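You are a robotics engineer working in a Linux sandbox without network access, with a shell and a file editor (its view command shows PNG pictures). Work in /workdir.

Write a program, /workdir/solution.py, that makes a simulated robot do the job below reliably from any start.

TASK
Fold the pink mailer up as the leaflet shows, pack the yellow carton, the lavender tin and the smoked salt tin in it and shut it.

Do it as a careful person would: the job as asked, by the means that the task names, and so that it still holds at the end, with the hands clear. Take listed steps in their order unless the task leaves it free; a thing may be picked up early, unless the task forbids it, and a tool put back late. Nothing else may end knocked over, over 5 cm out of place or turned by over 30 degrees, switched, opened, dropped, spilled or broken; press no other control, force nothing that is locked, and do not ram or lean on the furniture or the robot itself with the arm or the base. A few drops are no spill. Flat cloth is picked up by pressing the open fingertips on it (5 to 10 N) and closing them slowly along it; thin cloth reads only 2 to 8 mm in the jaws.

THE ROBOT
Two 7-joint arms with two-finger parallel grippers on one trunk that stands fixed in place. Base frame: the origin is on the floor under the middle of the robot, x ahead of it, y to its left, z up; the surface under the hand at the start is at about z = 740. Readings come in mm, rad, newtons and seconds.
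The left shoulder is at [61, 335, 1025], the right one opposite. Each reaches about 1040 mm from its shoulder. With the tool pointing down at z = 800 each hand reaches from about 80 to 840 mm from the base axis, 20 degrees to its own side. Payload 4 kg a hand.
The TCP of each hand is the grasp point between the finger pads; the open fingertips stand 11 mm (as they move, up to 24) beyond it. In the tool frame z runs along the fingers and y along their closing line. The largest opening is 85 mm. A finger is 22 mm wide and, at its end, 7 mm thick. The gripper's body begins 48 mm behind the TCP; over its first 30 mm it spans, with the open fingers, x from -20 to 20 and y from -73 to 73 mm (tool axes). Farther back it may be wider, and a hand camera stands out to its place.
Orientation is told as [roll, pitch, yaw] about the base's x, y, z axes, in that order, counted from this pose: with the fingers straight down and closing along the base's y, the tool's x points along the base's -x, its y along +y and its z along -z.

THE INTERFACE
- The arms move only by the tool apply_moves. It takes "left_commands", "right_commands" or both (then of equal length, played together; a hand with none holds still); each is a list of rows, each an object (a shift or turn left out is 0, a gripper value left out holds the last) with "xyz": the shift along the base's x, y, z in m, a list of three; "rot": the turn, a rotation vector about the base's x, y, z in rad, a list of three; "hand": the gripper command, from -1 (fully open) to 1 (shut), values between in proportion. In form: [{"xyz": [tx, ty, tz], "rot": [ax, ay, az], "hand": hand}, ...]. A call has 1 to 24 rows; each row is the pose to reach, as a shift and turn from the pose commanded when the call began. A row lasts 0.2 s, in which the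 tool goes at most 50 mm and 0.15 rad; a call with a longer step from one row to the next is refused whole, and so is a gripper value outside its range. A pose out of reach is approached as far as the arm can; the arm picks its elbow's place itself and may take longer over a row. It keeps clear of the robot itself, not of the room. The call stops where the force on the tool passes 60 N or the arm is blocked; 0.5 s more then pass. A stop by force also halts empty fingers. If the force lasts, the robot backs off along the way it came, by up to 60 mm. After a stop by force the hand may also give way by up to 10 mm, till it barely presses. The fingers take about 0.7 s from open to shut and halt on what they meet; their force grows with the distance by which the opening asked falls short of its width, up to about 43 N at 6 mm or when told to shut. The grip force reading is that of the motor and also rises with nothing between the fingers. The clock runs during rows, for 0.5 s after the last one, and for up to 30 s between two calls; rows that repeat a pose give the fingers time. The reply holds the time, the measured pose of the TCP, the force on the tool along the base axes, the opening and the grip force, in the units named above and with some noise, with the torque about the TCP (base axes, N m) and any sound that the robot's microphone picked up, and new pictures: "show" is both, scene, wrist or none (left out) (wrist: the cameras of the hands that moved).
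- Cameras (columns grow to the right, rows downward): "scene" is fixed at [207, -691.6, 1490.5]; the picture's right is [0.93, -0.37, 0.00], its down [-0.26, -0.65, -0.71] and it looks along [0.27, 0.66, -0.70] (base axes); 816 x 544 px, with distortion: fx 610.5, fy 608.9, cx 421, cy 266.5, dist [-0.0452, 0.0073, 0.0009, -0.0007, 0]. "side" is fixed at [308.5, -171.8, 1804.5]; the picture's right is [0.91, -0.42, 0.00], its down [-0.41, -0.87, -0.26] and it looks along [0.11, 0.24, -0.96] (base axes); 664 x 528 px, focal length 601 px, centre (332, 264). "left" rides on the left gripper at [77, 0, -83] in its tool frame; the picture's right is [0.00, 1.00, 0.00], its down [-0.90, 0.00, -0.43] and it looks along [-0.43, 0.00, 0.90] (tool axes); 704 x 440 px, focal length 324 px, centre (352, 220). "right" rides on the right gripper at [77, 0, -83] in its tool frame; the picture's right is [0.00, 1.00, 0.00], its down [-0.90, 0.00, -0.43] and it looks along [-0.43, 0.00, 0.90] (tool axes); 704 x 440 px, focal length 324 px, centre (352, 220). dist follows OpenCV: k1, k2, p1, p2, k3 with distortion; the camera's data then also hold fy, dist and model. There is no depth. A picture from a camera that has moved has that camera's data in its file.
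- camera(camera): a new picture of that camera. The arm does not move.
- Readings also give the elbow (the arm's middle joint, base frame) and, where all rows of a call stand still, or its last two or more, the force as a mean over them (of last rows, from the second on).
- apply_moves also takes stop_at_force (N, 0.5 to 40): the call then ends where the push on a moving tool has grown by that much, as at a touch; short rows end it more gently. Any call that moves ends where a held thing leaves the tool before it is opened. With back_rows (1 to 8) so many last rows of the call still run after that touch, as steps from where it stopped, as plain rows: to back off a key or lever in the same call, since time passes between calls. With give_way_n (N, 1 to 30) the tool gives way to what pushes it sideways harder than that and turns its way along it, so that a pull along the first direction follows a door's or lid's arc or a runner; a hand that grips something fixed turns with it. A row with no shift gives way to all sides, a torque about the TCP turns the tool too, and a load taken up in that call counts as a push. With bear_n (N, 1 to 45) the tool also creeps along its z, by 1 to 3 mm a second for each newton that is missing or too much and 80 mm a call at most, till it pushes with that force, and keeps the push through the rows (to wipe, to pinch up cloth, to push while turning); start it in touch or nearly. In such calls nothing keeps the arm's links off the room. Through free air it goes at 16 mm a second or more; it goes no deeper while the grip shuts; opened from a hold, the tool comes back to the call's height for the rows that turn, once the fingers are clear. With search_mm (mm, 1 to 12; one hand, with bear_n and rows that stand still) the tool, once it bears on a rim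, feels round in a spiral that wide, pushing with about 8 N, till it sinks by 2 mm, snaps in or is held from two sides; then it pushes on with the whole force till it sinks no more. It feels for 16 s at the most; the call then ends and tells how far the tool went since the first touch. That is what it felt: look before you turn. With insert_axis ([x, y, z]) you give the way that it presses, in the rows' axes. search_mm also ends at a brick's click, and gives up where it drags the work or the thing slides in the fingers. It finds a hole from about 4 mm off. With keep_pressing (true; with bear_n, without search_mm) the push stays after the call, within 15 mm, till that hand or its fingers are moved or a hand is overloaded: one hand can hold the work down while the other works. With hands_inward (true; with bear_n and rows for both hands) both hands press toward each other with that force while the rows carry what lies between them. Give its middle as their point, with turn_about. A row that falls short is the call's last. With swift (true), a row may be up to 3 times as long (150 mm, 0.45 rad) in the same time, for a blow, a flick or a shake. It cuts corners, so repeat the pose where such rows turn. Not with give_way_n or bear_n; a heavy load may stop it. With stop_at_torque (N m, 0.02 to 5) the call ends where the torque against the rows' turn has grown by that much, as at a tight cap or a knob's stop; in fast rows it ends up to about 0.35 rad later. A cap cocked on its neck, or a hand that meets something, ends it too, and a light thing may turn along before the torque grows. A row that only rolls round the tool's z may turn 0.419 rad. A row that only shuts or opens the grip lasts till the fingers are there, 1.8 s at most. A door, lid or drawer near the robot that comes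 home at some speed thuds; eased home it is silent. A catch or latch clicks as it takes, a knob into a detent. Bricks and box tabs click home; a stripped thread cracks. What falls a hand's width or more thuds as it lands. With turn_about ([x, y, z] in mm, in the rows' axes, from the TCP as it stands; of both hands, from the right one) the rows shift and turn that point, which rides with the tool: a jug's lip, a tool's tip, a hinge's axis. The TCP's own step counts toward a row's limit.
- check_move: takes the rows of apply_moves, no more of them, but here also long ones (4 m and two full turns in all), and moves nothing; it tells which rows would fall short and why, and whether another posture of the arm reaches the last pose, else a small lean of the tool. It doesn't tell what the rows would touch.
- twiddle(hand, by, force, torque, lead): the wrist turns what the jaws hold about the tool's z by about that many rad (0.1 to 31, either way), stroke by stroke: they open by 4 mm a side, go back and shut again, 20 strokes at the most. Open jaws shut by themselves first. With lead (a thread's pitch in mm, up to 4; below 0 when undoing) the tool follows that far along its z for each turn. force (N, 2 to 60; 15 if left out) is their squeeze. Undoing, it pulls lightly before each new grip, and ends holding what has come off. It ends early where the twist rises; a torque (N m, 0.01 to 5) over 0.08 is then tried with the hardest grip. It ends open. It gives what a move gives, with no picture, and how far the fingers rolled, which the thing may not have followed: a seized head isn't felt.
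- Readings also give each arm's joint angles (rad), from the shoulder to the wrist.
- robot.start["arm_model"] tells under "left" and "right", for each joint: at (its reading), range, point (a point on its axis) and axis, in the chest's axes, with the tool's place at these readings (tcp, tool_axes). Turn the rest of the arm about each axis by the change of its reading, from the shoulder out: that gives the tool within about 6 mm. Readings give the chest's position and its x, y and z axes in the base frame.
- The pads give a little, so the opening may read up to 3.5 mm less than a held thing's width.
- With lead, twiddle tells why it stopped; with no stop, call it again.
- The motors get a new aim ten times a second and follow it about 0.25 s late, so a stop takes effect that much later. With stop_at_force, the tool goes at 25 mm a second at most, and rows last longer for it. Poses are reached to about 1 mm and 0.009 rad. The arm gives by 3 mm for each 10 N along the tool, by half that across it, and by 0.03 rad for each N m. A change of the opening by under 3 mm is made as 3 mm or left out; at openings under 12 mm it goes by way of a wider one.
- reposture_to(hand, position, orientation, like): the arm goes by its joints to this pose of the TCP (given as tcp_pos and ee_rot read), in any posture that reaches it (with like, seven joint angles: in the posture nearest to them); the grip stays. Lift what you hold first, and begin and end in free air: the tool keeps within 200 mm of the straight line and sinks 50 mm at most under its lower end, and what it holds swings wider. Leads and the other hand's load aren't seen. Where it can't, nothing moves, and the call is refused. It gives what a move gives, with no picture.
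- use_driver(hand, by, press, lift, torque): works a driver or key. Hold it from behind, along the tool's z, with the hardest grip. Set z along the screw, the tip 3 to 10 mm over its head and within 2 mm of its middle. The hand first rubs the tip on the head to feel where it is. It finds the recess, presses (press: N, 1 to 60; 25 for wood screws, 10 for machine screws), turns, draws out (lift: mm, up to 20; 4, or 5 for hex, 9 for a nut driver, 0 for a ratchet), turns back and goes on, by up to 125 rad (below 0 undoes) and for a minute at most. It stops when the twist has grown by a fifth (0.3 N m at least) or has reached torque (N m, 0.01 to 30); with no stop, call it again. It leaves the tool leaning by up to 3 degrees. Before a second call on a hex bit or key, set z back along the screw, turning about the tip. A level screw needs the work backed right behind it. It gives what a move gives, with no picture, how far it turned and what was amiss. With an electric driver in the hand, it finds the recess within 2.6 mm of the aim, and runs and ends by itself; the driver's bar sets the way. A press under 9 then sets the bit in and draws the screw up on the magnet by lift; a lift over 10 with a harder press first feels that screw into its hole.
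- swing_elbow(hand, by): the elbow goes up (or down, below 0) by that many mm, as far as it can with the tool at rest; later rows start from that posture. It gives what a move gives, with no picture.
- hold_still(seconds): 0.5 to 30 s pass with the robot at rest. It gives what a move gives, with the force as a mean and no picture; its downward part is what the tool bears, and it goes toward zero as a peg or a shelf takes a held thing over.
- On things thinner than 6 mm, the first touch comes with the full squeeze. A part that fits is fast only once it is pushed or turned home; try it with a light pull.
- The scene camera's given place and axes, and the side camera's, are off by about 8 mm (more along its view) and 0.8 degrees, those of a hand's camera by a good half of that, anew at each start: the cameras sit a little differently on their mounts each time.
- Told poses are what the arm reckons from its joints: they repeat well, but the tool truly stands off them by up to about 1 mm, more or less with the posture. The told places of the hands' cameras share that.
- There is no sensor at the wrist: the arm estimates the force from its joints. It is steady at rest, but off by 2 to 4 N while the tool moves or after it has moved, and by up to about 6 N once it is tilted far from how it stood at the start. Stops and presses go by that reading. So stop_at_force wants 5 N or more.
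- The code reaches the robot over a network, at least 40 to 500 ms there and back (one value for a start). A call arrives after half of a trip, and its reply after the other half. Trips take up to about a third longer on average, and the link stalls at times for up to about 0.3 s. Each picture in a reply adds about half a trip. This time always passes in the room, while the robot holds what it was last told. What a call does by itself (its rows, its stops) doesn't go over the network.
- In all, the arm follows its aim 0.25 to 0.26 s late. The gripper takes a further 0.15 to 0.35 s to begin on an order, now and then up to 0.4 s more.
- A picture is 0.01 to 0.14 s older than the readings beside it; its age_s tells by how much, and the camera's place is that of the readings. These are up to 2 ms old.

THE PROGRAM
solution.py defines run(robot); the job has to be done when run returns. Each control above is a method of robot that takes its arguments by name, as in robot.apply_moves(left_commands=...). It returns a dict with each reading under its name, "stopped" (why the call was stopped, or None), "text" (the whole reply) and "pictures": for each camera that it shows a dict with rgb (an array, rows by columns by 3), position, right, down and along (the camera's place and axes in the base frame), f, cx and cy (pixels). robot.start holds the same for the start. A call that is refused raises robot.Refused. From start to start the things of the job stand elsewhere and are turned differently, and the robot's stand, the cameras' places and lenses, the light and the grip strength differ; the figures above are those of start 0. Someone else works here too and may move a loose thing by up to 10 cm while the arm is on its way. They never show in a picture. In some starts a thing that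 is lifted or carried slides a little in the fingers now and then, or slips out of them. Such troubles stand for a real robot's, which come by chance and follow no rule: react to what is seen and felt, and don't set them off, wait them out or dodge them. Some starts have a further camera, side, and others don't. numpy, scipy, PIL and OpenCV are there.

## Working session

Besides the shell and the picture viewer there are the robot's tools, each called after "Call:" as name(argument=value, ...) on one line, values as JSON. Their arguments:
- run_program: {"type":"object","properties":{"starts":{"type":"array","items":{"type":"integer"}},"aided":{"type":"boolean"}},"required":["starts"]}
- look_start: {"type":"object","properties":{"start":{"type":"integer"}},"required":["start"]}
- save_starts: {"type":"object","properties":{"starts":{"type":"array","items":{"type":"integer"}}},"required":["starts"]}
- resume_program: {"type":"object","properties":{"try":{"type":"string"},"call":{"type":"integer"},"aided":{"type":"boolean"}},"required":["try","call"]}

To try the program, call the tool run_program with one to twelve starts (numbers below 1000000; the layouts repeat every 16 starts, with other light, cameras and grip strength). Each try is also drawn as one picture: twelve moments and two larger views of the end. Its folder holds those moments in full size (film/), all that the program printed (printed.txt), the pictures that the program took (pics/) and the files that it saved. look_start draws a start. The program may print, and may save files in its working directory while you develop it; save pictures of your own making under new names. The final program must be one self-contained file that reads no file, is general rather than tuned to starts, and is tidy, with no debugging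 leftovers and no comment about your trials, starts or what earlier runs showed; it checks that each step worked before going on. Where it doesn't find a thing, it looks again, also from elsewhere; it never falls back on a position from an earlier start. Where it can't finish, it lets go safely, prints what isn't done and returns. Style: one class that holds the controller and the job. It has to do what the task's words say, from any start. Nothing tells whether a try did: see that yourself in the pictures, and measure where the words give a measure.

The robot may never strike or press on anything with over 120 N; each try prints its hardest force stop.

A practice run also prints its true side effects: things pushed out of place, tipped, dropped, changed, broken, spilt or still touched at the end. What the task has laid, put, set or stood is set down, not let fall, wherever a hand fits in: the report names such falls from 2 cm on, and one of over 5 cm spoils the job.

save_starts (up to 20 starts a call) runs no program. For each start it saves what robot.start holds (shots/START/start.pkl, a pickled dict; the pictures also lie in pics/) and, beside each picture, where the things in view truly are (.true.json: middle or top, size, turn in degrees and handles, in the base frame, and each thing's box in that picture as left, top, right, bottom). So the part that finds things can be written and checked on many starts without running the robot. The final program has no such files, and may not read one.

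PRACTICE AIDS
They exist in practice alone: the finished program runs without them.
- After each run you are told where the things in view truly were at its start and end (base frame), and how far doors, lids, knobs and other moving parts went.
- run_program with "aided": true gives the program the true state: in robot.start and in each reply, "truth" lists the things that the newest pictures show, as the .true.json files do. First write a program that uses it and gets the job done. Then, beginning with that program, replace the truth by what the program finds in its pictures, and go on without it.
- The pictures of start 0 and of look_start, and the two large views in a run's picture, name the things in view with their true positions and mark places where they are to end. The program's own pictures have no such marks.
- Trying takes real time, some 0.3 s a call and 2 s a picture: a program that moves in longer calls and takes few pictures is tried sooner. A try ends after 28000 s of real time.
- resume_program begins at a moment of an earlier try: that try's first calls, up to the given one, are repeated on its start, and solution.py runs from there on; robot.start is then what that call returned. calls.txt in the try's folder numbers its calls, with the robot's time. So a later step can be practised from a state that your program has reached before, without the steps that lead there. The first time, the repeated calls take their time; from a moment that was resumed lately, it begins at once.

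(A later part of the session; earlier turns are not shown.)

Call:
run_program(starts=[105,104,102,107,66,100,110,101], aided=true)

```text
start 105: the program ran to its end; ended at 171 s after 70 calls; force stops 3, the hardest at 60 N; side effects: none; picture: runs/059_start105/film.png
truly, at the start (base frame, mm): pink mailer middle [312.0, 215.0, 741.0], turned -99.0 degrees; yellow carton middle [390.0, -310.0, 755.0], turned 2.0 degrees; pink mailer inside top [316.0, 214.0, 743.0], turned -99.0 degrees; lavender tin middle [384.0, -150.0, 756.0], turned 2.0 degrees; smoked salt tin middle [387.0, -230.0, 756.0], turned 2.0 degrees; orange prep tray middle [387.0, -232.0, 745.0], turned 2.0 degrees; pink mailer left lid wing middle [493.0, 288.0, 741.0], turned to 0.0 degrees (shut 90.0, open 0.0); pink mailer lid middle [477.0, 190.0, 741.0], turned to -0.0 degrees (shut 90.0, open 0.0); pink mailer left back ear middle [411.0, 310.0, 741.0], turned to 0.0 degrees (shut 90.0, open 0.0); pink mailer tuck flap middle [556.0, 177.0, 741.0], turned to -0.0 degrees (shut 90.0, open 0.0); pink mailer back wall middle [396.0, 202.0, 741.0], turned to -0.0 degrees (shut 90.0, open 0.0); napkin middle [576.0, -434.0, 757.0], its own corners [[554.0, -435.0, 740.0], [508.0, -507.0, 741.0], [603.0, -436.0, 741.0], [611.0, -310.0, 743.0]], 23% lying open; pink mailer right lid wing middle [463.0, 91.0, 741.0], turned to 0.0 degrees (shut 90.0, open 0.0); pink mailer left outer wall middle [330.0, 333.0, 741.0], turned to -0.0 degrees (shut 90.0, open 0.0); pink mailer right back ear middle [378.0, 95.0, 741.0], turned to 0.0 degrees (shut 90.0, open 0.0); pink mailer left wall top middle [335.0, 366.0, 741.0], turned to 0.0 degrees (shut 90.0, open 0.0)
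truly, at the end (base frame, mm): pink mailer middle [408.0, 231.0, 741.0], turned -89.0 degrees; yellow carton middle [390.0, -310.0, 755.0], turned 2.0 degrees; pink mailer inside top [412.0, 231.0, 743.0], turned -89.0 degrees; lavender tin middle [384.0, -150.0, 756.0], turned 2.0 degrees; smoked salt tin middle [387.0, -230.0, 756.0], turned 2.0 degrees; pink mailer right front ear middle [338.0, 121.0, 765.0], turned to -0.0 degrees (shut 90.0, open 0.0); pink mailer left front ear middle [334.0, 338.0, 765.0], turned to 0.3 degrees (shut 90.0, open 0.0); pink mailer left wall top middle [405.0, 383.0, 742.0], turned to -0.0 degrees (shut 90.0, open 0.0); pink mailer right wall top middle [410.0, 78.0, 742.0], turned to -0.0 degrees (shut 90.0, open 0.0); pink mailer left inner wall middle [405.0, 417.0, 742.0], turned to -0.0 degrees (shut 90.0, open 0.0); pink mailer right inner wall middle [411.0, 45.0, 742.0], turned to -0.0 degrees (shut 90.0, open 0.0); pink mailer left outer wall middle [406.0, 350.0, 742.0], turned to 0.1 degrees (shut 90.0, open 0.0); pink mailer right outer wall middle [410.0, 112.0, 742.0], turned to 0.3 degrees (shut 90.0, open 0.0); pink mailer left back ear middle [482.0, 341.0, 761.0], turned to 0.7 degrees (shut 90.0, open 0.0); pink mailer right back ear middle [486.0, 123.0, 761.0], turned to 0.4 degrees (shut 90.0, open 0.0); pink mailer left lid wing middle [546.0, 332.0, 816.0], turned to 0.9 degrees (shut 90.0, open 0.0)
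truly, parts that move: pink mailer left lid wing turns from 90 (shut) to 0 (open) degrees: 0 at the start, 0 to 1 on the way, 0.9 at the end; pink mailer lid turns from 90 (shut) to 0 (open) degrees: -0 at the start, -0.1 to 8.3 on the way, 0.1 at the end; pink mailer left back ear turns from 90 (shut) to 0 (open) degrees: 0 at the start, 0 to 0.7 on the way, 0.7 at the end; pink mailer tuck flap turns from 90 (shut) to 0 (open) degrees: -0 at the start, -0 to 2.4 on the way, 1.4 at the end; pink mailer back wall turns from 90 (shut) to 0 (open) degrees: -0 at the start, -0.1 to 97.9 on the way, 40.9 at the end; pink mailer right lid wing turns from 90 (shut) to 0 (open) degrees: 0 at the start, 0 to 0.2 on the way, 0.2 at the end; pink mailer left outer wall turns from 90 (shut) to 0 (open) degrees: -0 at the start, -0 to 2.4 on the way, 0.1 at the end; pink mailer right back ear turns from 90 (shut) to 0 (open) degrees: 0 at the start, 0 to 0.4 on the way, 0.4 at the end
raising the front wall: stopped in row 5 (left hand): the force on the tool passed its limit at 60 N (the readings are from after the stop); the commanded pose is now the measured one
raising the front wall: stopped in row 3 (left hand): the force on the tool passed its limit at 60 N (the readings are from after the stop); the commanded pose is now the measured one
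raising the front wall: stopped in row 3 (left hand): the force on the tool passed its limit at 60 N (the readings are from after the stop); the commanded pose is now the measured one
11-52 127s front wall x4 sup 0.89 front=67(67)
stop

start 104: the program ran to its end; ended at 90 s after 43 calls; force stops 0; side effects: none; picture: runs/059_start104/film.png
truly, at the start (base frame, mm): pink mailer middle [339.0, 149.0, 741.0], turned -75.0 degrees; yellow carton middle [306.0, -183.0, 755.0], turned -163.0 degrees; pink mailer inside top [343.0, 150.0, 743.0], turned -75.0 degrees; lavender tin middle [354.0, -336.0, 756.0], turned -163.0 degrees; smoked salt tin middle [330.0, -260.0, 756.0], turned -163.0 degrees; pink mailer right lid wing middle [527.0, 97.0, 741.0], turned to 0.0 degrees (shut 90.0, open 0.0); pink mailer lid middle [500.0, 193.0, 741.0], turned to -0.0 degrees (shut 90.0, open 0.0); pink mailer tuck flap middle [577.0, 214.0, 741.0], turned to -0.0 degrees (shut 90.0, open 0.0); pink mailer right back ear middle [448.0, 66.0, 741.0], turned to 0.0 degrees (shut 90.0, open 0.0); pink mailer back wall middle [421.0, 172.0, 741.0], turned to -0.0 degrees (shut 90.0, open 0.0); mailer leaflet middle [755.0, 43.0, 873.0], turned -87.0 degrees; pink mailer left lid wing middle [475.0, 289.0, 741.0], turned to 0.0 degrees (shut 90.0, open 0.0); pink mailer right outer wall middle [370.0, 35.0, 741.0], turned to -0.0 degrees (shut 90.0, open 0.0); pink mailer right wall top middle [379.0, 2.0, 741.0], turned to 0.0 degrees (shut 90.0, open 0.0); pink mailer left back ear middle [391.0, 276.0, 741.0], turned to 0.0 degrees (shut 90.0, open 0.0); pink mailer right inner wall middle [388.0, -30.0, 741.0], turned to 0.0 degrees (shut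 90.0, open 0.0)
truly, at the end (base frame, mm): pink mailer middle [431.0, 231.0, 741.0], turned -90.0 degrees; yellow carton middle [306.0, -183.0, 755.0], turned -163.0 degrees; pink mailer inside top [435.0, 231.0, 743.0], turned -90.0 degrees; lavender tin middle [354.0, -336.0, 756.0], turned -163.0 degrees; smoked salt tin middle [330.0, -260.0, 756.0], turned -163.0 degrees; pink mailer right front ear middle [360.0, 123.0, 765.0], turned to 0.0 degrees (shut 90.0, open 0.0); pink mailer left front ear middle [361.0, 340.0, 765.0], turned to 0.0 degrees (shut 90.0, open 0.0); pink mailer right wall top middle [431.0, 78.0, 742.0], turned to 0.0 degrees (shut 90.0, open 0.0); pink mailer right inner wall middle [431.0, 45.0, 742.0], turned to 0.0 degrees (shut 90.0, open 0.0); pink mailer left wall top middle [432.0, 384.0, 742.0], turned to -0.0 degrees (shut 90.0, open 0.0); pink mailer left inner wall middle [432.0, 417.0, 742.0], turned to -0.0 degrees (shut 90.0, open 0.0); pink mailer right outer wall middle [431.0, 112.0, 742.0], turned to 0.1 degrees (shut 90.0, open 0.0); pink mailer left outer wall middle [432.0, 350.0, 742.0], turned to 0.2 degrees (shut 90.0, open 0.0); pink mailer right back ear middle [508.0, 122.0, 760.0], turned to 0.2 degrees (shut 90.0, open 0.0); pink mailer left back ear middle [508.0, 339.0, 760.0], turned to 0.7 degrees (shut 90.0, open 0.0); pink mailer right lid wing middle [574.0, 131.0, 813.0], turned to 0.2 degrees (shut 90.0, open 0.0)
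truly, parts that move: pink mailer right lid wing turns from 90 (shut) to 0 (open) degrees: 0 at the start, 0 to 0.2 on the way, 0.2 at the end; pink mailer lid turns from 90 (shut) to 0 (open) degrees: -0 at the start, -0.4 to 8.6 on the way, -0.4 at the end; pink mailer tuck flap turns from 90 (shut) to 0 (open) degrees: -0 at the start, -0 to 2.6 on the way, 1.4 at the end; pink mailer right back ear turns from 90 (shut) to 0 (open) degrees: 0 at the start, 0 to 0.2 on the way, 0.2 at the end; pink mailer back wall turns from 90 (shut) to 0 (open) degrees: -0 at the start, -0.1 to 96.8 on the way, 38.8 at the end; pink mailer left lid wing turns from 90 (shut) to 0 (open) degrees: 0 at the start, 0 to 0.9 on the way, 0.9 at the end; pink mailer right outer wall turns from 90 (shut) to 0 (open) degrees: -0 at the start, -0 to 0.9 on the way, 0.1 at the end; pink mailer right wall top turns from 90 (shut) to 0 (open) degrees: 0 at the start, 0 to 0 on the way, 0 at the end
stop

start 102: the program ran to its end; ended at 80 s after 43 calls; force stops 0; side effects: none; picture: runs/059_start102/film.png
truly, at the start (base frame, mm): pink mailer middle [464.0, 230.0, 741.0], turned -73.0 degrees; yellow carton middle [673.0, 49.0, 755.0], turned -174.0 degrees; pink mailer inside top [468.0, 231.0, 743.0], turned -73.0 degrees; lavender tin middle [690.0, -110.0, 756.0], turned -174.0 degrees; smoked salt tin middle [682.0, -30.0, 756.0], turned -174.0 degrees; pink mailer left back ear middle [512.0, 358.0, 741.0], turned to 0.0 degrees (shut 90.0, open 0.0); pink mailer left outer wall middle [429.0, 344.0, 741.0], turned to -0.0 degrees (shut 90.0, open 0.0); pink mailer left wall top middle [420.0, 376.0, 741.0], turned to 0.0 degrees (shut 90.0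, open 0.0); pink mailer back wall middle [545.0, 254.0, 741.0], turned to -0.0 degrees (shut 90.0, open 0.0); pink mailer left inner wall middle [410.0, 408.0, 741.0], turned to 0.0 degrees (shut 90.0, open 0.0); pink mailer left lid wing middle [596.0, 373.0, 741.0], turned to 0.0 degrees (shut 90.0, open 0.0); pink mailer left front ear middle [353.0, 310.0, 741.0], turned to -0.0 degrees (shut 90.0, open 0.0); pink mailer lid middle [624.0, 278.0, 741.0], turned to -0.0 degrees (shut 90.0, open 0.0); pink mailer front wall middle [383.0, 205.0, 741.0], turned to 0.0 degrees (shut 90.0, open 0.0); pink mailer right inner wall middle [518.0, 51.0, 741.0], turned to 0.0 degrees (shut 90.0, open 0.0); pink mailer right back ear middle [575.0, 150.0, 741.0], turned to 0.0 degrees (shut 90.0, open 0.0)
truly, at the end (base frame, mm): pink mailer middle [432.0, 255.0, 741.0], turned -90.0 degrees; yellow carton middle [673.0, 49.0, 755.0], turned -174.0 degrees; pink mailer inside top [436.0, 256.0, 743.0], turned -90.0 degrees; lavender tin middle [690.0, -110.0, 756.0], turned -174.0 degrees; smoked salt tin middle [682.0, -30.0, 756.0], turned -174.0 degrees; pink mailer right front ear middle [361.0, 146.0, 765.0], turned to 0.0 degrees (shut 90.0, open 0.0); pink mailer left front ear middle [360.0, 364.0, 765.0], turned to 0.0 degrees (shut 90.0, open 0.0); pink mailer left wall top middle [431.0, 408.0, 742.0], turned to 0.0 degrees (shut 90.0, open 0.0); pink mailer right wall top middle [432.0, 103.0, 742.0], turned to 0.0 degrees (shut 90.0, open 0.0); pink mailer left inner wall middle [431.0, 442.0, 742.0], turned to 0.0 degrees (shut 90.0, open 0.0); pink mailer right inner wall middle [433.0, 69.0, 742.0], turned to 0.0 degrees (shut 90.0, open 0.0); pink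 mailer right outer wall middle [432.0, 136.0, 742.0], turned to 0.0 degrees (shut 90.0, open 0.0); pink mailer left outer wall middle [431.0, 375.0, 742.0], turned to 0.4 degrees (shut 90.0, open 0.0); pink mailer left back ear middle [507.0, 365.0, 761.0], turned to 0.7 degrees (shut 90.0, open 0.0); pink mailer right back ear middle [508.0, 147.0, 760.0], turned to 0.1 degrees (shut 90.0, open 0.0); pink mailer left lid wing middle [572.0, 355.0, 816.0], turned to 0.7 degrees (shut 90.0, open 0.0)
truly, parts that move: pink mailer left back ear turns from 90 (shut) to 0 (open) degrees: 0 at the start, 0 to 0.7 on the way, 0.7 at the end; pink mailer left outer wall turns from 90 (shut) to 0 (open) degrees: -0 at the start, -0 to 1.3 on the way, 0.4 at the end; pink mailer left wall top turns from 90 (shut) to 0 (open) degrees: 0 at the start, 0 to 0 on the way, 0 at the end; pink mailer back wall turns from 90 (shut) to 0 (open) degrees: -0 at the start, -0 to 97.4 on the way, 40.5 at the end; pink mailer left inner wall turns from 90 (shut) to 0 (open) degrees: 0 at the start, 0 to 0 on the way, 0 at the end; pink mailer left lid wing turns from 90 (shut) to 0 (open) degrees: 0 at the start, 0 to 0.8 on the way, 0.7 at the end; pink mailer left front ear turns from 90 (shut) to 0 (open) degrees: -0 at the start, -0 to -0 on the way, 0 at the end; pink mailer lid turns from 90 (shut) to 0 (open) degrees: -0 at the start, -0 to 8.8 on the way, 0.3 at the end
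stop

start 107: the program ran to its end; ended at 82 s after 43 calls; force stops 0; side effects: none; picture: runs/059_start107/film.png
truly, at the start (base frame, mm): pink mailer middle [399.0, 277.0, 741.0], turned -89.0 degrees; yellow carton middle [667.0, -112.0, 755.0], turned 92.0 degrees; pink mailer inside top [403.0, 277.0, 743.0], turned -89.0 degrees; lavender tin middle [507.0, -118.0, 756.0], turned 92.0 degrees; smoked salt tin middle [587.0, -115.0, 756.0], turned 92.0 degrees; orange prep tray middle [589.0, -115.0, 745.0], turned 92.0 degrees; pink mailer back wall middle [484.0, 277.0, 741.0], turned to -0.0 degrees (shut 90.0, open 0.0); pink mailer left back ear middle [481.0, 386.0, 741.0], turned to 0.0 degrees (shut 90.0, open 0.0); pink mailer left outer wall middle [398.0, 396.0, 741.0], turned to -0.0 degrees (shut 90.0, open 0.0); pink mailer left wall top middle [398.0, 429.0, 741.0], turned to 0.0 degrees (shut 90.0, open 0.0); pink mailer front wall middle [315.0, 276.0, 741.0], turned to 0.0 degrees (shut 90.0, open 0.0); pink mailer left front ear middle [315.0, 385.0, 741.0], turned to -0.0 degrees (shut 90.0, open 0.0); pink mailer left inner wall middle [397.0, 463.0, 741.0], turned to 0.0 degrees (shut 90.0, open 0.0); pink mailer left lid wing middle [566.0, 377.0, 741.0], turned to 0.0 degrees (shut 90.0, open 0.0); pink mailer lid middle [566.0, 278.0, 741.0], turned to -0.0 degrees (shut 90.0, open 0.0); pink mailer right back ear middle [483.0, 169.0, 741.0], turned to 0.0 degrees (shut 90.0, open 0.0)
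truly, at the end (base frame, mm): pink mailer middle [431.0, 230.0, 741.0], turned -89.0 degrees; yellow carton middle [667.0, -112.0, 755.0], turned 92.0 degrees; pink mailer inside top [435.0, 231.0, 743.0], turned -89.0 degrees; lavender tin middle [507.0, -118.0, 756.0], turned 92.0 degrees; smoked salt tin middle [587.0, -115.0, 756.0], turned 92.0 degrees; pink mailer right front ear middle [362.0, 121.0, 765.0], turned to 0.0 degrees (shut 90.0, open 0.0); pink mailer left front ear middle [359.0, 338.0, 765.0], turned to 0.0 degrees (shut 90.0, open 0.0); pink mailer left wall top middle [430.0, 383.0, 742.0], turned to 0.0 degrees (shut 90.0, open 0.0); pink mailer right wall top middle [433.0, 78.0, 742.0], turned to 0.0 degrees (shut 90.0, open 0.0); pink mailer left inner wall middle [429.0, 417.0, 742.0], turned to 0.0 degrees (shut 90.0, open 0.0); pink mailer right inner wall middle [433.0, 44.0, 742.0], turned to -0.0 degrees (shut 90.0, open 0.0); pink mailer left outer wall middle [430.0, 349.0, 742.0], turned to 0.2 degrees (shut 90.0, open 0.0); pink mailer right outer wall middle [433.0, 111.0, 742.0], turned to 0.2 degrees (shut 90.0, open 0.0); pink mailer left back ear middle [506.0, 340.0, 760.0], turned to 0.8 degrees (shut 90.0, open 0.0); pink mailer right back ear middle [509.0, 123.0, 760.0], turned to 0.2 degrees (shut 90.0, open 0.0); pink mailer left lid wing middle [572.0, 331.0, 814.0], turned to 0.9 degrees (shut 90.0, open 0.0)
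truly, parts that move: pink mailer back wall turns from 90 (shut) to 0 (open) degrees: -0 at the start, -0.1 to 96.8 on the way, 39.7 at the end; pink mailer left back ear turns from 90 (shut) to 0 (open) degrees: 0 at the start, 0 to 0.8 on the way, 0.8 at the end; pink mailer left outer wall turns from 90 (shut) to 0 (open) degrees: -0 at the start, -0 to 1.8 on the way, 0.2 at the end; pink mailer left wall top turns from 90 (shut) to 0 (open) degrees: 0 at the start, 0 to 0 on the way, 0 at the end; pink mailer front wall turns from 90 (shut) to 0 (open) degrees: 0 at the start, 0 to 131 on the way, 54.3 at the end; pink mailer left front ear turns from 90 (shut) to 0 (open) degrees: -0 at the start, -0 to -0 on the way, 0 at the end; pink mailer left inner wall turns from 90 (shut) to 0 (open) degrees: 0 at the start, 0 to 0 on the way, 0 at the end; pink mailer left lid wing turns from 90 (shut) to 0 (open) degrees: 0 at the start, 0 to 0.9 on the way, 0.9 at the end
stop

start 66: the program ran to its end; ended at 102 s after 43 calls; force stops 0; side effects: none; picture: runs/059_start66/film.png
truly, at the start (base frame, mm): pink mailer middle [371.0, 316.0, 741.0], turned -135.0 degrees; yellow carton middle [416.0, -217.0, 755.0], turned 20.0 degrees; pink mailer inside top [373.0, 313.0, 743.0], turned -135.0 degrees; lavender tin middle [362.0, -67.0, 756.0], turned 20.0 degrees; smoked salt tin middle [389.0, -142.0, 756.0], turned 20.0 degrees; orange prep tray middle [389.0, -144.0, 745.0], turned 20.0 degrees; pink mailer back wall middle [430.0, 256.0, 741.0], turned to -0.0 degrees (shut 90.0, open 0.0); pink mailer left back ear middle [506.0, 334.0, 741.0], turned to 0.0 degrees (shut 90.0, open 0.0); napkin middle [576.0, -334.0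, 757.0], its own corners [[554.0, -335.0, 740.0], [508.0, -407.0, 741.0], [603.0, -336.0, 741.0], [611.0, -210.0, 743.0]], 23% lying open; pink mailer left outer wall middle [455.0, 400.0, 741.0], turned to -0.0 degrees (shut 90.0, open 0.0); pink mailer lid middle [489.0, 198.0, 741.0], turned to -0.0 degrees (shut 90.0, open 0.0); pink mailer left lid wing middle [559.0, 268.0, 741.0], turned to 0.0 degrees (shut 90.0, open 0.0); pink mailer left wall top middle [479.0, 424.0, 741.0], turned to 0.0 degrees (shut 90.0, open 0.0); pink mailer tuck flap middle [545.0, 142.0, 741.0], turned to -0.0 degrees (shut 90.0, open 0.0); pink mailer right lid wing middle [419.0, 127.0, 741.0], turned to 0.0 degrees (shut 90.0, open 0.0); pink mailer left inner wall middle [502.0, 448.0, 741.0], turned to 0.0 degrees (shut 90.0, open 0.0)
truly, at the end (base frame, mm): pink mailer middle [423.0, 272.0, 741.0], turned -89.0 degrees; yellow carton middle [416.0, -217.0, 755.0], turned 20.0 degrees; pink mailer inside top [427.0, 272.0, 743.0], turned -89.0 degrees; lavender tin middle [362.0, -67.0, 756.0], turned 20.0 degrees; smoked salt tin middle [389.0, -142.0, 756.0], turned 20.0 degrees; pink mailer right front ear middle [353.0, 162.0, 765.0], turned to 0.0 degrees (shut 90.0, open 0.0); pink mailer left front ear middle [349.0, 379.0, 765.0], turned to 0.1 degrees (shut 90.0, open 0.0); pink mailer left wall top middle [420.0, 424.0, 742.0], turned to 0.0 degrees (shut 90.0, open 0.0); pink mailer right wall top middle [426.0, 119.0, 742.0], turned to -0.0 degrees (shut 90.0, open 0.0); pink mailer left inner wall middle [420.0, 458.0, 742.0], turned to 0.0 degrees (shut 90.0, open 0.0); pink mailer right inner wall middle [426.0, 85.0, 742.0], turned to -0.0 degrees (shut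 90.0, open 0.0); pink mailer right outer wall middle [425.0, 153.0, 742.0], turned to 0.2 degrees (shut 90.0, open 0.0); pink mailer left outer wall middle [421.0, 391.0, 742.0], turned to 0.2 degrees (shut 90.0, open 0.0); pink mailer left back ear middle [497.0, 382.0, 761.0], turned to 0.9 degrees (shut 90.0, open 0.0); pink mailer right back ear middle [501.0, 164.0, 761.0], turned to 0.2 degrees (shut 90.0, open 0.0); pink mailer left lid wing middle [561.0, 373.0, 817.0], turned to 0.9 degrees (shut 90.0, open 0.0)
truly, parts that move: pink mailer back wall turns from 90 (shut) to 0 (open) degrees: -0 at the start, -0.1 to 97.7 on the way, 41.1 at the end; pink mailer left back ear turns from 90 (shut) to 0 (open) degrees: 0 at the start, 0 to 0.9 on the way, 0.9 at the end; pink mailer left outer wall turns from 90 (shut) to 0 (open) degrees: -0 at the start, -0 to 1.9 on the way, 0.2 at the end; pink mailer lid turns from 90 (shut) to 0 (open) degrees: -0 at the start, -0.2 to 8.4 on the way, -0 at the end; pink mailer left lid wing turns from 90 (shut) to 0 (open) degrees: 0 at the start, 0 to 0.9 on the way, 0.9 at the end; pink mailer left wall top turns from 90 (shut) to 0 (open) degrees: 0 at the start, 0 to 0 on the way, 0 at the end; pink mailer tuck flap turns from 90 (shut) to 0 (open) degrees: -0 at the start, -0 to 2.5 on the way, 1.4 at the end; pink mailer right lid wing turns from 90 (shut) to 0 (open) degrees: 0 at the start, 0 to 0.2 on the way, 0.2 at the end
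stop

start 100: the program ran to its end; ended at 94 s after 43 calls; force stops 0; side effects: none; picture: runs/059_start100/film.png
truly, at the start (base frame, mm): pink mailer middle [403.0, 202.0, 741.0], turned -20.0 degrees; yellow carton middle [501.0, -36.0, 755.0], turned -104.0 degrees; pink mailer inside top [404.0, 205.0, 743.0], turned -20.0 degrees; lavender tin middle [657.0, -74.0, 756.0], turned -104.0 degrees; smoked salt tin middle [579.0, -55.0, 756.0], turned -104.0 degrees; pink mailer right back ear middle [533.0, 242.0, 741.0], turned to 0.0 degrees (shut 90.0, open 0.0); pink mailer back wall middle [432.0, 281.0, 741.0], turned to -0.0 degrees (shut 90.0, open 0.0); pink mailer right outer wall middle [514.0, 160.0, 741.0], turned to -0.0 degrees (shut 90.0, open 0.0); pink mailer right lid wing middle [554.0, 325.0, 741.0], turned to 0.0 degrees (shut 90.0, open 0.0); pink mailer lid middle [461.0, 359.0, 741.0], turned to -0.0 degrees (shut 90.0, open 0.0); pink mailer right wall top middle [546.0, 149.0, 741.0], turned to 0.0 degrees (shut 90.0, open 0.0); pink mailer right inner wall middle [577.0, 137.0, 741.0], turned to 0.0 degrees (shut 90.0, open 0.0); pink mailer left back ear middle [329.0, 317.0, 741.0], turned to 0.0 degrees (shut 90.0, open 0.0); pink mailer right front ear middle [476.0, 86.0, 741.0], turned to -0.0 degrees (shut 90.0, open 0.0); pink mailer front wall middle [373.0, 123.0, 741.0], turned to 0.0 degrees (shut 90.0, open 0.0); pink mailer tuck flap middle [488.0, 433.0, 741.0], turned to -0.0 degrees (shut 90.0, open 0.0)
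truly, at the end (base frame, mm): pink mailer middle [431.0, 317.0, 741.0], turned -89.0 degrees; yellow carton middle [501.0, -36.0, 755.0], turned -104.0 degrees; pink mailer inside top [435.0, 317.0, 743.0], turned -89.0 degrees; lavender tin middle [657.0, -74.0, 756.0], turned -104.0 degrees; smoked salt tin middle [579.0, -55.0, 756.0], turned -104.0 degrees; pink mailer right front ear middle [362.0, 206.0, 765.0], turned to 0.0 degrees (shut 90.0, open 0.0); pink mailer left front ear middle [357.0, 424.0, 765.0], turned to 0.0 degrees (shut 90.0, open 0.0); pink mailer left wall top middle [427.0, 470.0, 742.0], turned to 0.0 degrees (shut 90.0, open 0.0); pink mailer right wall top middle [434.0, 164.0, 742.0], turned to 0.0 degrees (shut 90.0, open 0.0); pink mailer left inner wall middle [426.0, 503.0, 742.0], turned to 0.0 degrees (shut 90.0, open 0.0); pink mailer right inner wall middle [435.0, 131.0, 742.0], turned to -0.0 degrees (shut 90.0, open 0.0); pink mailer left outer wall middle [428.0, 436.0, 742.0], turned to 0.1 degrees (shut 90.0, open 0.0); pink mailer right outer wall middle [433.0, 198.0, 742.0], turned to 0.1 degrees (shut 90.0, open 0.0); pink mailer left back ear middle [504.0, 427.0, 760.0], turned to 0.9 degrees (shut 90.0, open 0.0); pink mailer right back ear middle [510.0, 210.0, 760.0], turned to 0.2 degrees (shut 90.0, open 0.0); pink mailer left lid wing middle [570.0, 419.0, 813.0], turned to 0.9 degrees (shut 90.0, open 0.0)
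truly, parts that move: pink mailer right back ear turns from 90 (shut) to 0 (open) degrees: 0 at the start, 0 to 0.2 on the way, 0.2 at the end; pink mailer back wall turns from 90 (shut) to 0 (open) degrees: -0 at the start, -0.1 to 97.3 on the way, 39.3 at the end; pink mailer right outer wall turns from 90 (shut) to 0 (open) degrees: -0 at the start, -0 to 0.6 on the way, 0.1 at the end; pink mailer right lid wing turns from 90 (shut) to 0 (open) degrees: 0 at the start, 0 to 0.2 on the way, 0.2 at the end; pink mailer lid turns from 90 (shut) to 0 (open) degrees: -0 at the start, -0.4 to 8.3 on the way, -0.4 at the end; pink mailer right wall top turns from 90 (shut) to 0 (open) degrees: 0 at the start, 0 to 0 on the way, 0 at the end; pink mailer right inner wall turns from 90 (shut) to 0 (open) degrees: 0 at the start, 0 to 0 on the way, -0 at the end; pink mailer left back ear turns from 90 (shut) to 0 (open) degrees: 0 at the start, 0 to 0.9 on the way, 0.9 at the end
stop

start 110: the program ran to its end; ended at 93 s after 43 calls; force stops 0; side effects: none; picture: runs/059_start110/film.png
truly, at the start (base frame, mm): pink mailer middle [465.0, 305.0, 741.0], turned -155.0 degrees; yellow carton middle [426.0, -188.0, 755.0], turned -18.0 degrees; pink mailer inside top [466.0, 302.0, 743.0], turned -155.0 degrees; lavender tin middle [476.0, -36.0, 756.0], turned -18.0 degrees; smoked salt tin middle [451.0, -112.0, 756.0], turned -18.0 degrees; orange prep tray middle [450.0, -114.0, 745.0], turned -18.0 degrees; pink mailer back wall middle [501.0, 229.0, 741.0], turned to -0.0 degrees (shut 90.0, open 0.0); pink mailer front wall middle [429.0, 381.0, 741.0], turned to 0.0 degrees (shut 90.0, open 0.0); pink mailer right outer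 wall middle [357.0, 254.0, 741.0], turned to -0.0 degrees (shut 90.0, open 0.0); pink mailer right back ear middle [402.0, 184.0, 741.0], turned to 0.0 degrees (shut 90.0, open 0.0); pink mailer tuck flap middle [570.0, 82.0, 741.0], turned to -0.0 degrees (shut 90.0, open 0.0); pink mailer left outer wall middle [572.0, 356.0, 741.0], turned to -0.0 degrees (shut 90.0, open 0.0); pink mailer left back ear middle [598.0, 277.0, 741.0], turned to 0.0 degrees (shut 90.0, open 0.0); pink mailer right wall top middle [326.0, 240.0, 741.0], turned to -0.0 degrees (shut 90.0, open 0.0); pink mailer right front ear middle [331.0, 334.0, 741.0], turned to -0.0 degrees (shut 90.0, open 0.0); pink mailer lid middle [536.0, 154.0, 741.0], turned to -0.0 degrees (shut 90.0, open 0.0)
truly, at the end (base frame, mm): pink mailer middle [431.0, 303.0, 741.0], turned -90.0 degrees; yellow carton middle [426.0, -188.0, 755.0], turned -18.0 degrees; pink mailer inside top [435.0, 303.0, 743.0], turned -90.0 degrees; lavender tin middle [476.0, -36.0, 756.0], turned -18.0 degrees; smoked salt tin middle [451.0, -112.0, 756.0], turned -18.0 degrees; pink mailer right front ear middle [360.0, 194.0, 765.0], turned to -0.1 degrees (shut 90.0, open 0.0); pink mailer left front ear middle [359.0, 411.0, 765.0], turned to -0.0 degrees (shut 90.0, open 0.0); pink mailer right wall top middle [432.0, 151.0, 742.0], turned to -0.0 degrees (shut 90.0, open 0.0); pink mailer left wall top middle [429.0, 456.0, 742.0], turned to 0.0 degrees (shut 90.0, open 0.0); pink mailer left inner wall middle [429.0, 489.0, 742.0], turned to 0.0 degrees (shut 90.0, open 0.0); pink mailer right inner wall middle [432.0, 117.0, 742.0], turned to -0.0 degrees (shut 90.0, open 0.0); pink mailer right outer wall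 middle [432.0, 184.0, 742.0], turned to 0.2 degrees (shut 90.0, open 0.0); pink mailer left outer wall middle [430.0, 422.0, 742.0], turned to 0.1 degrees (shut 90.0, open 0.0); pink mailer left back ear middle [506.0, 413.0, 760.0], turned to 0.7 degrees (shut 90.0, open 0.0); pink mailer right back ear middle [508.0, 195.0, 760.0], turned to 0.4 degrees (shut 90.0, open 0.0); pink mailer left lid wing middle [571.0, 404.0, 814.0], turned to 0.8 degrees (shut 90.0, open 0.0)
truly, parts that move: pink mailer back wall turns from 90 (shut) to 0 (open) degrees: -0 at the start, -0.1 to 96.9 on the way, 39.7 at the end; pink mailer front wall turns from 90 (shut) to 0 (open) degrees: 0 at the start, 0 to 132.5 on the way, 53.6 at the end; pink mailer right outer wall turns from 90 (shut) to 0 (open) degrees: -0 at the start, -0 to 0.6 on the way, 0.2 at the end; pink mailer right back ear turns from 90 (shut) to 0 (open) degrees: 0 at the start, 0 to 0.4 on the way, 0.4 at the end; pink mailer tuck flap turns from 90 (shut) to 0 (open) degrees: -0 at the start, -0 to 2.6 on the way, 1.4 at the end; pink mailer left outer wall turns from 90 (shut) to 0 (open) degrees: -0 at the start, -0 to 1.8 on the way, 0.1 at the end; pink mailer left back ear turns from 90 (shut) to 0 (open) degrees: 0 at the start, 0 to 0.7 on the way, 0.7 at the end; pink mailer right wall top turns from 90 (shut) to 0 (open) degrees: -0 at the start, -0 to -0 on the way, -0 at the end
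stop

start 101: the program ran to its end; ended at 86 s after 43 calls; force stops 0; side effects: none; picture: runs/059_start101/film.png
truly, at the start (base frame, mm): pink mailer middle [449.0, 220.0, 741.0], turned -41.0 degrees; yellow carton middle [498.0, -324.0, 755.0], turned 8.0 degrees; pink mailer inside top [452.0, 223.0, 743.0], turned -41.0 degrees; lavender tin middle [477.0, -166.0, 756.0], turned 8.0 degrees; smoked salt tin middle [488.0, -245.0, 756.0], turned 8.0 degrees; orange prep tray middle [488.0, -247.0, 745.0], turned 8.0 degrees; pink mailer front wall middle [394.0, 157.0, 741.0], turned to 0.0 degrees (shut 90.0, open 0.0); pink mailer right front ear middle [476.0, 85.0, 741.0], turned to -0.0 degrees (shut 90.0, open 0.0); pink mailer right outer wall middle [539.0, 141.0, 741.0], turned to -0.0 degrees (shut 90.0, open 0.0); pink mailer right wall top middle [564.0, 118.0, 741.0], turned to 0.0 degrees (shut 90.0, open 0.0); pink mailer right inner wall middle [589.0, 96.0, 741.0], turned to 0.0 degrees (shut 90.0, open 0.0); pink mailer left front ear middle [313.0, 229.0, 741.0], turned to -0.0 degrees (shut 90.0, open 0.0); pink mailer back wall middle [505.0, 283.0, 741.0], turned to -0.0 degrees (shut 90.0, open 0.0); pink mailer right back ear middle [586.0, 210.0, 741.0], turned to 0.0 degrees (shut 90.0, open 0.0); pink mailer left outer wall middle [360.0, 298.0, 741.0], turned to -0.0 degrees (shut 90.0, open 0.0); napkin middle [626.0, -484.0, 757.0], its own corners [[604.0, -485.0, 740.0], [559.0, -557.0, 741.0], [653.0, -486.0, 741.0], [661.0, -360.0, 743.0]], 23% lying open
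truly, at the end (base frame, mm): pink mailer middle [429.0, 236.0, 741.0], turned -89.0 degrees; yellow carton middle [498.0, -324.0, 755.0], turned 8.0 degrees; pink mailer inside top [433.0, 236.0, 743.0], turned -89.0 degrees; lavender tin middle [477.0, -166.0, 756.0], turned 8.0 degrees; smoked salt tin middle [488.0, -245.0, 756.0], turned 8.0 degrees; pink mailer left front ear middle [357.0, 344.0, 765.0], turned to -0.0 degrees (shut 90.0, open 0.0); pink mailer right front ear middle [360.0, 127.0, 765.0], turned to -0.0 degrees (shut 90.0, open 0.0); pink mailer right wall top middle [431.0, 83.0, 742.0], turned to 0.0 degrees (shut 90.0, open 0.0); pink mailer left wall top middle [427.0, 389.0, 742.0], turned to 0.0 degrees (shut 90.0, open 0.0); pink mailer right inner wall middle [432.0, 50.0, 742.0], turned to 0.0 degrees (shut 90.0, open 0.0); pink mailer left inner wall middle [427.0, 422.0, 742.0], turned to 0.0 degrees (shut 90.0, open 0.0); pink mailer left outer wall middle [428.0, 355.0, 742.0], turned to 0.4 degrees (shut 90.0, open 0.0); pink mailer right outer wall middle [431.0, 117.0, 742.0], turned to 0.3 degrees (shut 90.0, open 0.0); pink mailer left back ear middle [504.0, 346.0, 761.0], turned to 0.6 degrees (shut 90.0, open 0.0); pink mailer right back ear middle [507.0, 129.0, 760.0], turned to 0.1 degrees (shut 90.0, open 0.0); pink mailer left lid wing middle [568.0, 337.0, 816.0], turned to 0.9 degrees (shut 90.0, open 0.0)
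truly, parts that move: pink mailer front wall turns from 90 (shut) to 0 (open) degrees: 0 at the start, 0 to 133.6 on the way, 55.4 at the end; pink mailer right front ear turns from 90 (shut) to 0 (open) degrees: -0 at the start, -0 to -0 on the way, -0 at the end; pink mailer right outer wall turns from 90 (shut) to 0 (open) degrees: -0 at the start, -0 to 1 on the way, 0.3 at the end; pink mailer right wall top turns from 90 (shut) to 0 (open) degrees: 0 at the start, 0 to 0 on the way, 0 at the end; pink mailer right inner wall turns from 90 (shut) to 0 (open) degrees: 0 at the start, 0 to 0 on the way, 0 at the end; pink mailer left front ear turns from 90 (shut) to 0 (open) degrees: -0 at the start, -0 to -0 on the way, -0 at the end; pink mailer back wall turns from 90 (shut) to 0 (open) degrees: -0 at the start, -0.1 to 97.1 on the way, 40.4 at the end; pink mailer right back ear turns from 90 (shut) to 0 (open) degrees: 0 at the start, 0 to 0.1 on the way, 0.1 at the end
stop
```

```bash
cd /workdir && sed -n 1,75p runs/059_start105/log.txt | cut -c1-190; for s in 104 66 110; do echo == $s; awk '/raising the front/{f=1} /raising the back/{f=0} f' runs/059_start$s/log.txt | cut -c1-170; done
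```

```text
[3 10s]   go L [-140.2   12.9  224.5] F[ 0.9 -0.  -1.6] o29.6 R [155.3  64.2 225.4] F[-0.2  1.4 -0.9] o29.6
[6 17s]   go L [-131.1   75.1  169.6] F[ 0.7 -1.3 -0.9] o29.6 R [124.8 120.5 169.8] F[-1.3 -1.3  0.6] o29.6
[9 22s]   go L [-160.2    9.4  129.5] F[ 1.8 -0.8 -0.4] o29.6 R [174.7  67.7 130.6] F[0.9 1.8 0.1] o29.6
[11 22s] survey x=312 y=214 yaw=-99 {'yellow carton': array([ 392., -308.,    5.]), 'lavender tin': array([ 384., -152.,    0.]), 'smoked salt tin': array([ 388., -232.,    0.])} (np.float64
[11 22s] ===== raising the front wall
[12 30s]   go L [-1.5 33.3 42. ] F[ 0.2 -2.  -0.3] o0.0 R [  25.8 -132.1  110.1] F[-1.  -0.2 -0.7] o0.0
[13 32s]   go L [-1.1 33.4  3.4] F[-3.6 -5.6 28.1] o0.0 R [  25.9 -132.5  110.4] F[-0.7  0.1 -0.9] o0.0
[14 34s] STOP stopped in row 5 (left hand): the force on the tool passed its limit at 60 N (the readings are from after the 
[14 34s]   go L [ 2.5 21.6  4.9] F[-1.6 -3.   4.5] o0.0 R [  30.9 -160.6  110.5] F[-2.   1.1  0.1] o0.0
[15 38s]   go L [-34.   16.8 238.1] F[ 0.6 -3.3 -0.2] o16.0 R [  30.8 -160.6  110.4] F[-1.6  1.3  0. ] o0.0
[16 41s]   go L [-33.8  17.2 237.8] F[ 0.5 -3.3  0. ] o16.0 R [  45.6 -160.3  236.9] F[ 0.9  3.2 -0.2] o16.0
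[17 45s]   go L [-145.5  -36.9  249.7] F[-0.1 -0.5 -0.2] o30.8 R [150.7   8.2 250.3] F[-0.5 -1.   1.3] o30.8
[18 47s]   go L [-145.3  -37.4  150.5] F[ 0.5 -2.9  0.9] o30.8 R [151.1   8.1 149.8] F[-0.7  1.9 -1.3] o30.8
[20 47s] LOOK lr sup 0.85 cpu 0.4 x=327 y=213 yaw=-99
[21 54s]   go L [-1.3 33.5 40.7] F[-0.6 -2.2 -0.6] o0.0 R [  25.8 -132.9  111. ] F[0.7 0.9 0.5] o0.0
[22 56s]   go L [-1.5 33.6  3.4] F[-3.3 -3.7 30.9] o0.0 R [  26.  -133.2  111.5] F[0.  0.5 0. ] o0.0
[23 58s] STOP stopped in row 3 (left hand): the force on the tool passed its limit at 60 N (the readings are from after the 
[23 58s]   go L [ 0.4 21.   4.8] F[-1.8 -2.8  6. ] o0.0 R [  28.  -146.9  111.4] F[ 0.1  0.3 -0.3] o0.0
[24 62s]   go L [-34.   15.9 237.7] F[ 0.8 -1.9  0.3] o16.0 R [  28.1 -147.   111.4] F[ 0.  -0.1  0.1] o0.0
[25 65s]   go L [-35.   16.2 237.4] F[ 0.6 -2.   0. ] o16.0 R [  43.2 -147.4  236.3] F[-1.2 -0.1 -0.7] o16.0
[26 69s]   go L [-146.7  -37.1  249.7] F[ 1.8 -2.1  1. ] o30.8 R [150.5   7.6 249.6] F[ 0.1  0.5 -1.1] o30.8
[27 71s]   go L [-146.4  -36.7  149.9] F[ 1.5 -0.3 -0.3] o30.8 R [150.9   6.7 150. ] F[-0.6  0.5  0.7] o30.8
[29 71s] LOOK lr sup 0.85 cpu 0.4 x=328 y=214 yaw=-99 front=-1
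[30 78s]   go L [-0.6 33.2 42.4] F[ 1.4 -1.4  0.5] o0.0 R [  26.4 -132.1  110.8] F[-0.   2.2 -0.8] o0.0
[31 80s]   go L [-0.8 33.4  3.5] F[-2.8 -2.8 27. ] o0.0 R [  26.2 -132.5  110.9] F[-0.   2.  -0.6] o0.0
[32 82s] STOP stopped in row 3 (left hand): the force on the tool passed its limit at 60 N (the readings are from after the 
[32 82s]   go L [ 2.3 22.9  5. ] F[-1.4 -2.7 10.3] o0.0 R [  28.  -145.4  110.8] F[-0.4  0.5 -0.1] o0.0
[33 86s]   go L [-34.   17.6 237.5] F[ 0.5 -1.2 -0.1] o16.0 R [  28.  -145.4  110.8] F[ 0.2 -0.4  0. ] o0.0
[34 89s]   go L [-33.7  17.7 237.4] F[ 0.6 -1.2  0. ] o16.0 R [  43.  -145.5  236.8] F[-0.3  2.  -1.3] o16.0
[35 92s]   go L [-146.4  -37.   249.9] F[ 0.9 -1.9 -1.4] o30.0 R [149.9   7.1 250.3] F[-1.8  0.9 -1.3] o28.4
[36 94s]   go L [-145.9  -37.3  149.9] F[ 1.  -2.5 -0.1] o30.0 R [151.2   7.7 149.7] F[2.  0.6 0.1] o28.4
[38 94s] LOOK lr sup 0.85 cpu 0.4 x=331 y=215 yaw=-99 front=-1
[39 102s]   go L [-1.5 33.4 41.9] F[ 1.4 -1.1 -0.6] o0.0 R [  25.4 -133.2  110.9] F[-0.3 -0.1  0.8] o0.0
[40 104s]   go L [-1.1 34.2  3.5] F[-2.2 -4.2 29. ] o0.0 R [  25.6 -133.5  111.2] F[-0.5 -0.1  0.7] o0.0
[41 105s]   go L [ 0.8 27.1  3.4] F[ -3.8 -16.4  38.8] o0.0 R [  27.1 -144.1  111.2] F[-0.4 -0.1  0.7] o0.0
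[42 105s] LOOK r sup 0.87 cpu 0.0 x=334 y=214 yaw=-99 front=1
[43 108s]   go L [-0.7 34.6  3.4] F[ -3.3 -16.   38.3] o0.0 R [  26.  -133.9   12.1] F[ 0.4  1.8 -0.6] o0.0
[44 109s]   go L [-0.6 34.7  3.5] F[-2.9  2.4 34.4] o0.0 R [  25.7 -133.1    0.9] F[-1.   0.4  3.2] o0.0
[45 111s]   go L [-0.6 34.7  3.5] F[-2.9  2.2 34.1] o0.0 R [  25.6 -126.5    1. ] F[ -0.1 -10.7   2.8] o0.0
[46 115s]   go L [-0.4 35.   3.5] F[-2.4  4.3 33.8] o0.0 R [  26.1 -124.6    1.7] F[-0.2 -0.   0.2] o0.0
[47 119s]   go L [-0.4 35.   3.5] F[-2.2  4.5 33.6] o0.0 R [ 25.7 -38.1  35.2] F[-2.1 -5.8  1.3] o0.0
[48 121s]   go L [-0.4 34.9  3.5] F[-2.4  4.4 33.8] o0.0 R [ 25.2 -87.1  49.2] F[ 1.   2.3 -0.4] o0.0
[49 123s]   go L [ -1.1  33.6 111.5] F[-0.3 -1.7 -1.2] o0.0 R [  25.3 -105.2  131.5] F[-0.3  0.8  0.2] o0.0
[50 127s]   go L [-146.4  -37.6  150. ] F[-0.5 -2.3 -1.2] o30.0 R [150.1   8.  150.4] F[ 1.2 -0.8  0.8] o30.8
[52 127s] LOOK lr sup 0.89 cpu 0.4 x=332 y=214 yaw=-99 front=67
[52 127s] DONE 11-52 127s front wall x4 sup 0.89 front=67(67)
[52 127s] ===== raising the back wall
[53 131s]   go L [-146.8  -35.5  150. ] F[-0.4 -2.5 -1.2] o30.0 R [ 53.2 -66.8  79.5] F[-1.   0.   1.7] o50.4
[54 133s]   go L [-146.6  -35.6  150.2] F[-0.7 -2.8 -1.4] o30.0 R [ 31.6 -53.   28.5] F[-0.5  1.8  3.5] o2.8
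[55 135s]   go L [-149.8  -15.   150.5] F[ 0.1 -0.9 -1. ] o30.0 R [ 31.8 -53.1  28.4] F[-0.4  1.1  6.1] o2.8
[56 135s] LOOK l sup 0.87 cpu 0.0 x=290 y=230 yaw=-90 front=90
[57 140s]   go L [-42.1  83.5  43.6] F[ 0.1 -1.9 -1.5] o0.0 R [ 32.2 -54.   28.5] F[-0.2  0.1  4.2] o2.8
[58 142s]   go L [-41.8  84.1   4.5] F[-1.5 -5.5 42.6] o0.0 R [ 32.2 -54.1  28.5] F[0.9 1.4 3.7] o2.8
[59 146s]   go L [-41.6  84.4   4.5] F[-1.4 -5.2 42.6] o0.0 R [ 32.4  29.1 133.4] F[ 0.9 -0.2  0.7] o2.8
[60 147s]   go L [-41.7  84.4   4.6] F[-1.5 -5.1 42.7] o0.0 R [ 32.9 -27.3  99.8] F[-1.2  0.2  0.8] o3.2
[61 150s]   go L [-199.4  129.9  144.8] F[ 1.1 -1.9 -1. ] o0.0 R [ 32.2 -26.6  99.5] F[-1.9 -0.8 -1. ] o2.8
[62 154s]   go L [-19.8 290.  150.1] F[ 0.3 -0.6 -0.6] o0.0 R [ 31.8 -54.1  28.5] F[1.8 0.7 7.5] o2.8
[63 158s]   go L [-19.8  14.8 188.1] F[-0.2 -0.5 -1. ] o0.0 R [ 31.7 -54.5  28.4] F[ 0.8 -0.5  6.4] o2.8
[64 161s]   go L [-19.7 209.8 230.7] F[ 0.  -2.7 -1.1] o0.0 R [ 31.8 -53.8  28.5] F[1.7 1.1 8.5] o2.8
[65 164s]   go L [-150.1  -15.4  200.3] F[ 1.  -3.  -0.5] o30.0 R [ 32.2 -53.8  28.4] F[-2.2 -0.7  6.8] o2.8
[66 166s]   go L [-150.1  -15.3  200.2] F[ 0.7 -2.9 -0.3] o30.0 R [ 32.4 -70.4  26.7] F[-0.8  3.5  1.1] o49.6
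[67 168s]   go L [-150.   -15.3  200.2] F[ 0.9 -2.9 -0.2] o30.0 R [ 65.5 -70.4 109.5] F[-0.5  4.3  2.1] o49.6
[68 169s]   go L [-149.5  -15.2  149.9] F[-0.4 -2.5  0. ] o30.0 R [150.2 -14.9 150. ] F[1.3 0.1 1.5] o30.0
[70 169s] LOOK lr sup 0.91 cpu 0.7 x=408 y=230 yaw=-89 front=52 back=40
[70 169s] DONE 52-70 169s back wall x1 sup 0.91 front=52(52) back=40(41)
== 104
[11 19s] ===== raising the front wall
[12 27s]   go L [-2.3 32.3 41.9] F[-0.9 -0.2  1. ] o0.0 R [  25.8 -132.7  110.2] F[-1.  -1.9  1. ] o0.0
[13 29s]   go L [-2.  32.2  3. ] F[-5.8  1.6 29.5] o0.0 R [  25.8 -133.   110.3] F[-1.  -1.9  0.8] o0.0
[14 30s]   go L [-1.9 32.3  2.9] F[-7.3  1.8 36.4] o0.0 R [  25.8 -133.   110.3] F[-0.9 -1.9  0.9] o0.0
[15 30s] LOOK r sup 0.83 cpu 0.0 x=338 y=149 yaw=-75
[16 32s]   go L [-2.1 32.4  2.9] F[-7.1  1.8 36.4] o0.0 R [  26.2 -133.8   11.4] F[-0.6 -0.2  0.8] o0.0
[17 33s]   go L [-2.1 32.4  3. ] F[-7.8  9.9 36.5] o0.0 R [  26.2 -133.4    1.2] F[-0.2 -1.1  6.2] o0.0
[18 34s]   go L [-2.  32.3  3. ] F[-7.7 10.  35.9] o0.0 R [  25.8 -125.3    1. ] F[ -0.4 -14.6   9.8] o0.0
[19 38s]   go L [-1.7 32.7  2.8] F[-5.6  8.8 35.3] o0.0 R [  26.4 -123.6    1.3] F[-0.8 -0.9  0.8] o0.0
[20 43s]   go L [-1.6 32.6  2.8] F[-5.4  8.7 35.6] o0.0 R [ 26.2 -37.5  34.2] F[-0.5 -5.2  1.2] o0.0
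[21 44s]   go L [-1.6 32.6  2.8] F[-5.6  8.7 35.8] o0.0 R [ 25.7 -87.   48.2] F[-0.5 -0.6  1. ] o0.0
[22 46s]   go L [ -1.9  32.5 111.7] F[0.5 2.8 1.8] o0.0 R [  25.7 -105.2  130. ] F[0.6 0.4 1. ] o0.0
[23 49s]   go L [-149.1   24.7  149.4] F[-0.6  0.7  0.4] o30.4 R [140.8 -53.4 150.1] F[ 0.2 -1.4  0.1] o30.4
[25 49s] LOOK lr sup 0.91 cpu 0.4 x=337 y=148 yaw=-75 front=66
[25 49s] DONE 11-25 49s front wall x1 sup 0.91 front=66(67)
== 66
[11 21s] ===== raising the front wall
[12 28s]   go L [ -26.  -133.2  110.7] F[ 2.2 -0.2  0.7] o0.0 R [ 2.  30.1 41.4] F[-1.1 -0.1 -1.3] o0.0
[13 30s]   go L [ -25.9 -133.3  111. ] F[ 2.1 -0.2  0.6] o0.0 R [ 0.2 29.7  4. ] F[ 4.7  1.3 14.6] o0.0
[14 32s]   go L [ -25.8 -133.2  111.2] F[ 2.1 -0.1  0.6] o0.0 R [ 0.1 29.7  3.7] F[ 8.2  2.8 24.9] o0.0
[15 32s] LOOK l sup 0.92 cpu 0.0 x=371 y=318 yaw=-135
[16 35s]   go L [ -27.1 -133.2   12.5] F[ 0.6  0.7 -0.9] o0.0 R [ 1.8 30.4  3.7] F[ 8.2  2.8 25.2] o0.0
[17 37s]   go L [ -26.6 -132.9    0.7] F[ 1.1 -0.1  4.9] o0.0 R [-1.4 28.1  3.7] F[ 7.3  7.1 24.7] o0.0
[18 38s]   go L [ -27.2 -123.1    1.2] F[ -2.8 -18.2   2.1] o0.0 R [-3.4 30.   3.7] F[ 3.7  7.9 23.2] o0.0
[19 43s]   go L [ -26.8 -123.6    1.5] F[ 1.4 -1.1 -0.6] o0.0 R [-3.6 30.   3.8] F[ 3.5  7.7 22.9] o0.0
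[20 47s]   go L [-26.3 -37.3  35.3] F[-0.5 -5.3  1.3] o0.0 R [-3.7 29.9  3.8] F[ 3.2  7.6 22.8] o0.0
[21 49s]   go L [-26.7 -87.2  49.1] F[1.2 0.9 0.1] o0.0 R [-3.7 29.8  3.8] F[ 3.3  7.6 23.1] o0.0
[22 52s]   go L [ -26.2 -106.1  130.8] F[ 0.9  0.4 -1.6] o0.0 R [  2.3  30.1 111.6] F[-0.3 -1.7 -0.5] o0.0
[23 55s]   go L [ -95.9 -117.2  149.8] F[ 2.3  1.1 -1.5] o30.0 R [116.1  95.1 149.5] F[ 0.1  0.3 -0.5] o30.0
[25 55s] LOOK lr sup 0.86 cpu 0.4 x=373 y=319 yaw=-135 front=65
[25 55s] DONE 11-25 55s front wall x1 sup 0.86 front=65(66)
== 110
[11 17s] ===== raising the front wall
[12 23s]   go L [ -26.3 -133.   110.6] F[-0.3 -1.2  0.8] o0.0 R [ 3.3 29.4 40.8] F[0.2 2.1 0.7] o0.0
[13 25s]   go L [ -26.1 -133.   111. ] F[-0.2 -1.2  0.8] o0.0 R [ 2.1 27.8  4.3] F[ 2.8  3.3 14.7] o0.0
[14 26s]   go L [ -25.7 -133.1  111.5] F[-0.4 -1.   0.8] o0.0 R [ 2.  27.7  4. ] F[ 7.6  5.9 25.1] o0.0
[15 26s] LOOK l sup 0.86 cpu 0.0 x=467(465) y=307 yaw=-155
[16 28s]   go L [ -26.  -133.    11.7] F[-0.4 -1.1 -1.7] o0.0 R [ 3.  28.6  4. ] F[ 7.4  5.7 25.2] o0.0
[17 29s]   go L [ -25.9 -132.5    1. ] F[ 1.9 -2.1  3.8] o0.0 R [ 0.3 26.3  4.2] F[ 7.1  9.7 27. ] o0.0
[18 31s]   go L [ -27.9 -126.9    1.3] F[ -2.8 -21.8   2.1] o0.0 R [-0.9 26.7  3.9] F[ 6.7  9.  24.4] o0.0
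[19 35s]   go L [ -26.6 -125.4    1.5] F[-0.8 -7.4 -0.1] o0.0 R [-1.5 26.4  3.9] F[ 6.   9.1 24.9] o0.0
[20 39s]   go L [-26.3 -37.2  35.1] F[-1.3 -6.8  0.3] o0.0 R [-1.6 26.6  3.9] F[ 5.4  8.9 24.8] o0.0
[21 42s]   go L [-26.3 -87.   48.9] F[-0.6 -2.7 -1.5] o0.0 R [-1.8 26.7  4.1] F[ 5.3  8.7 24.7] o0.0
[22 43s]   go L [ -27.6 -104.5  130.4] F[ 0.7 -2.  -1. ] o0.0 R [  3.9  29.1 111.9] F[ 0.3  1.6 -0.6] o0.0
[23 47s]   go L [ -51.8 -142.7  149.4] F[ 0.2 -0.7 -1. ] o29.5 R [ 77.5 128.8 149.1] F[-1.4  0.   0.3] o29.5
[25 47s] LOOK lr sup 0.85 cpu 0.4 x=469 y=309 yaw=-155 front=67
[25 47s] DONE 11-25 47s front wall x1 sup 0.85 front=67(68)
```

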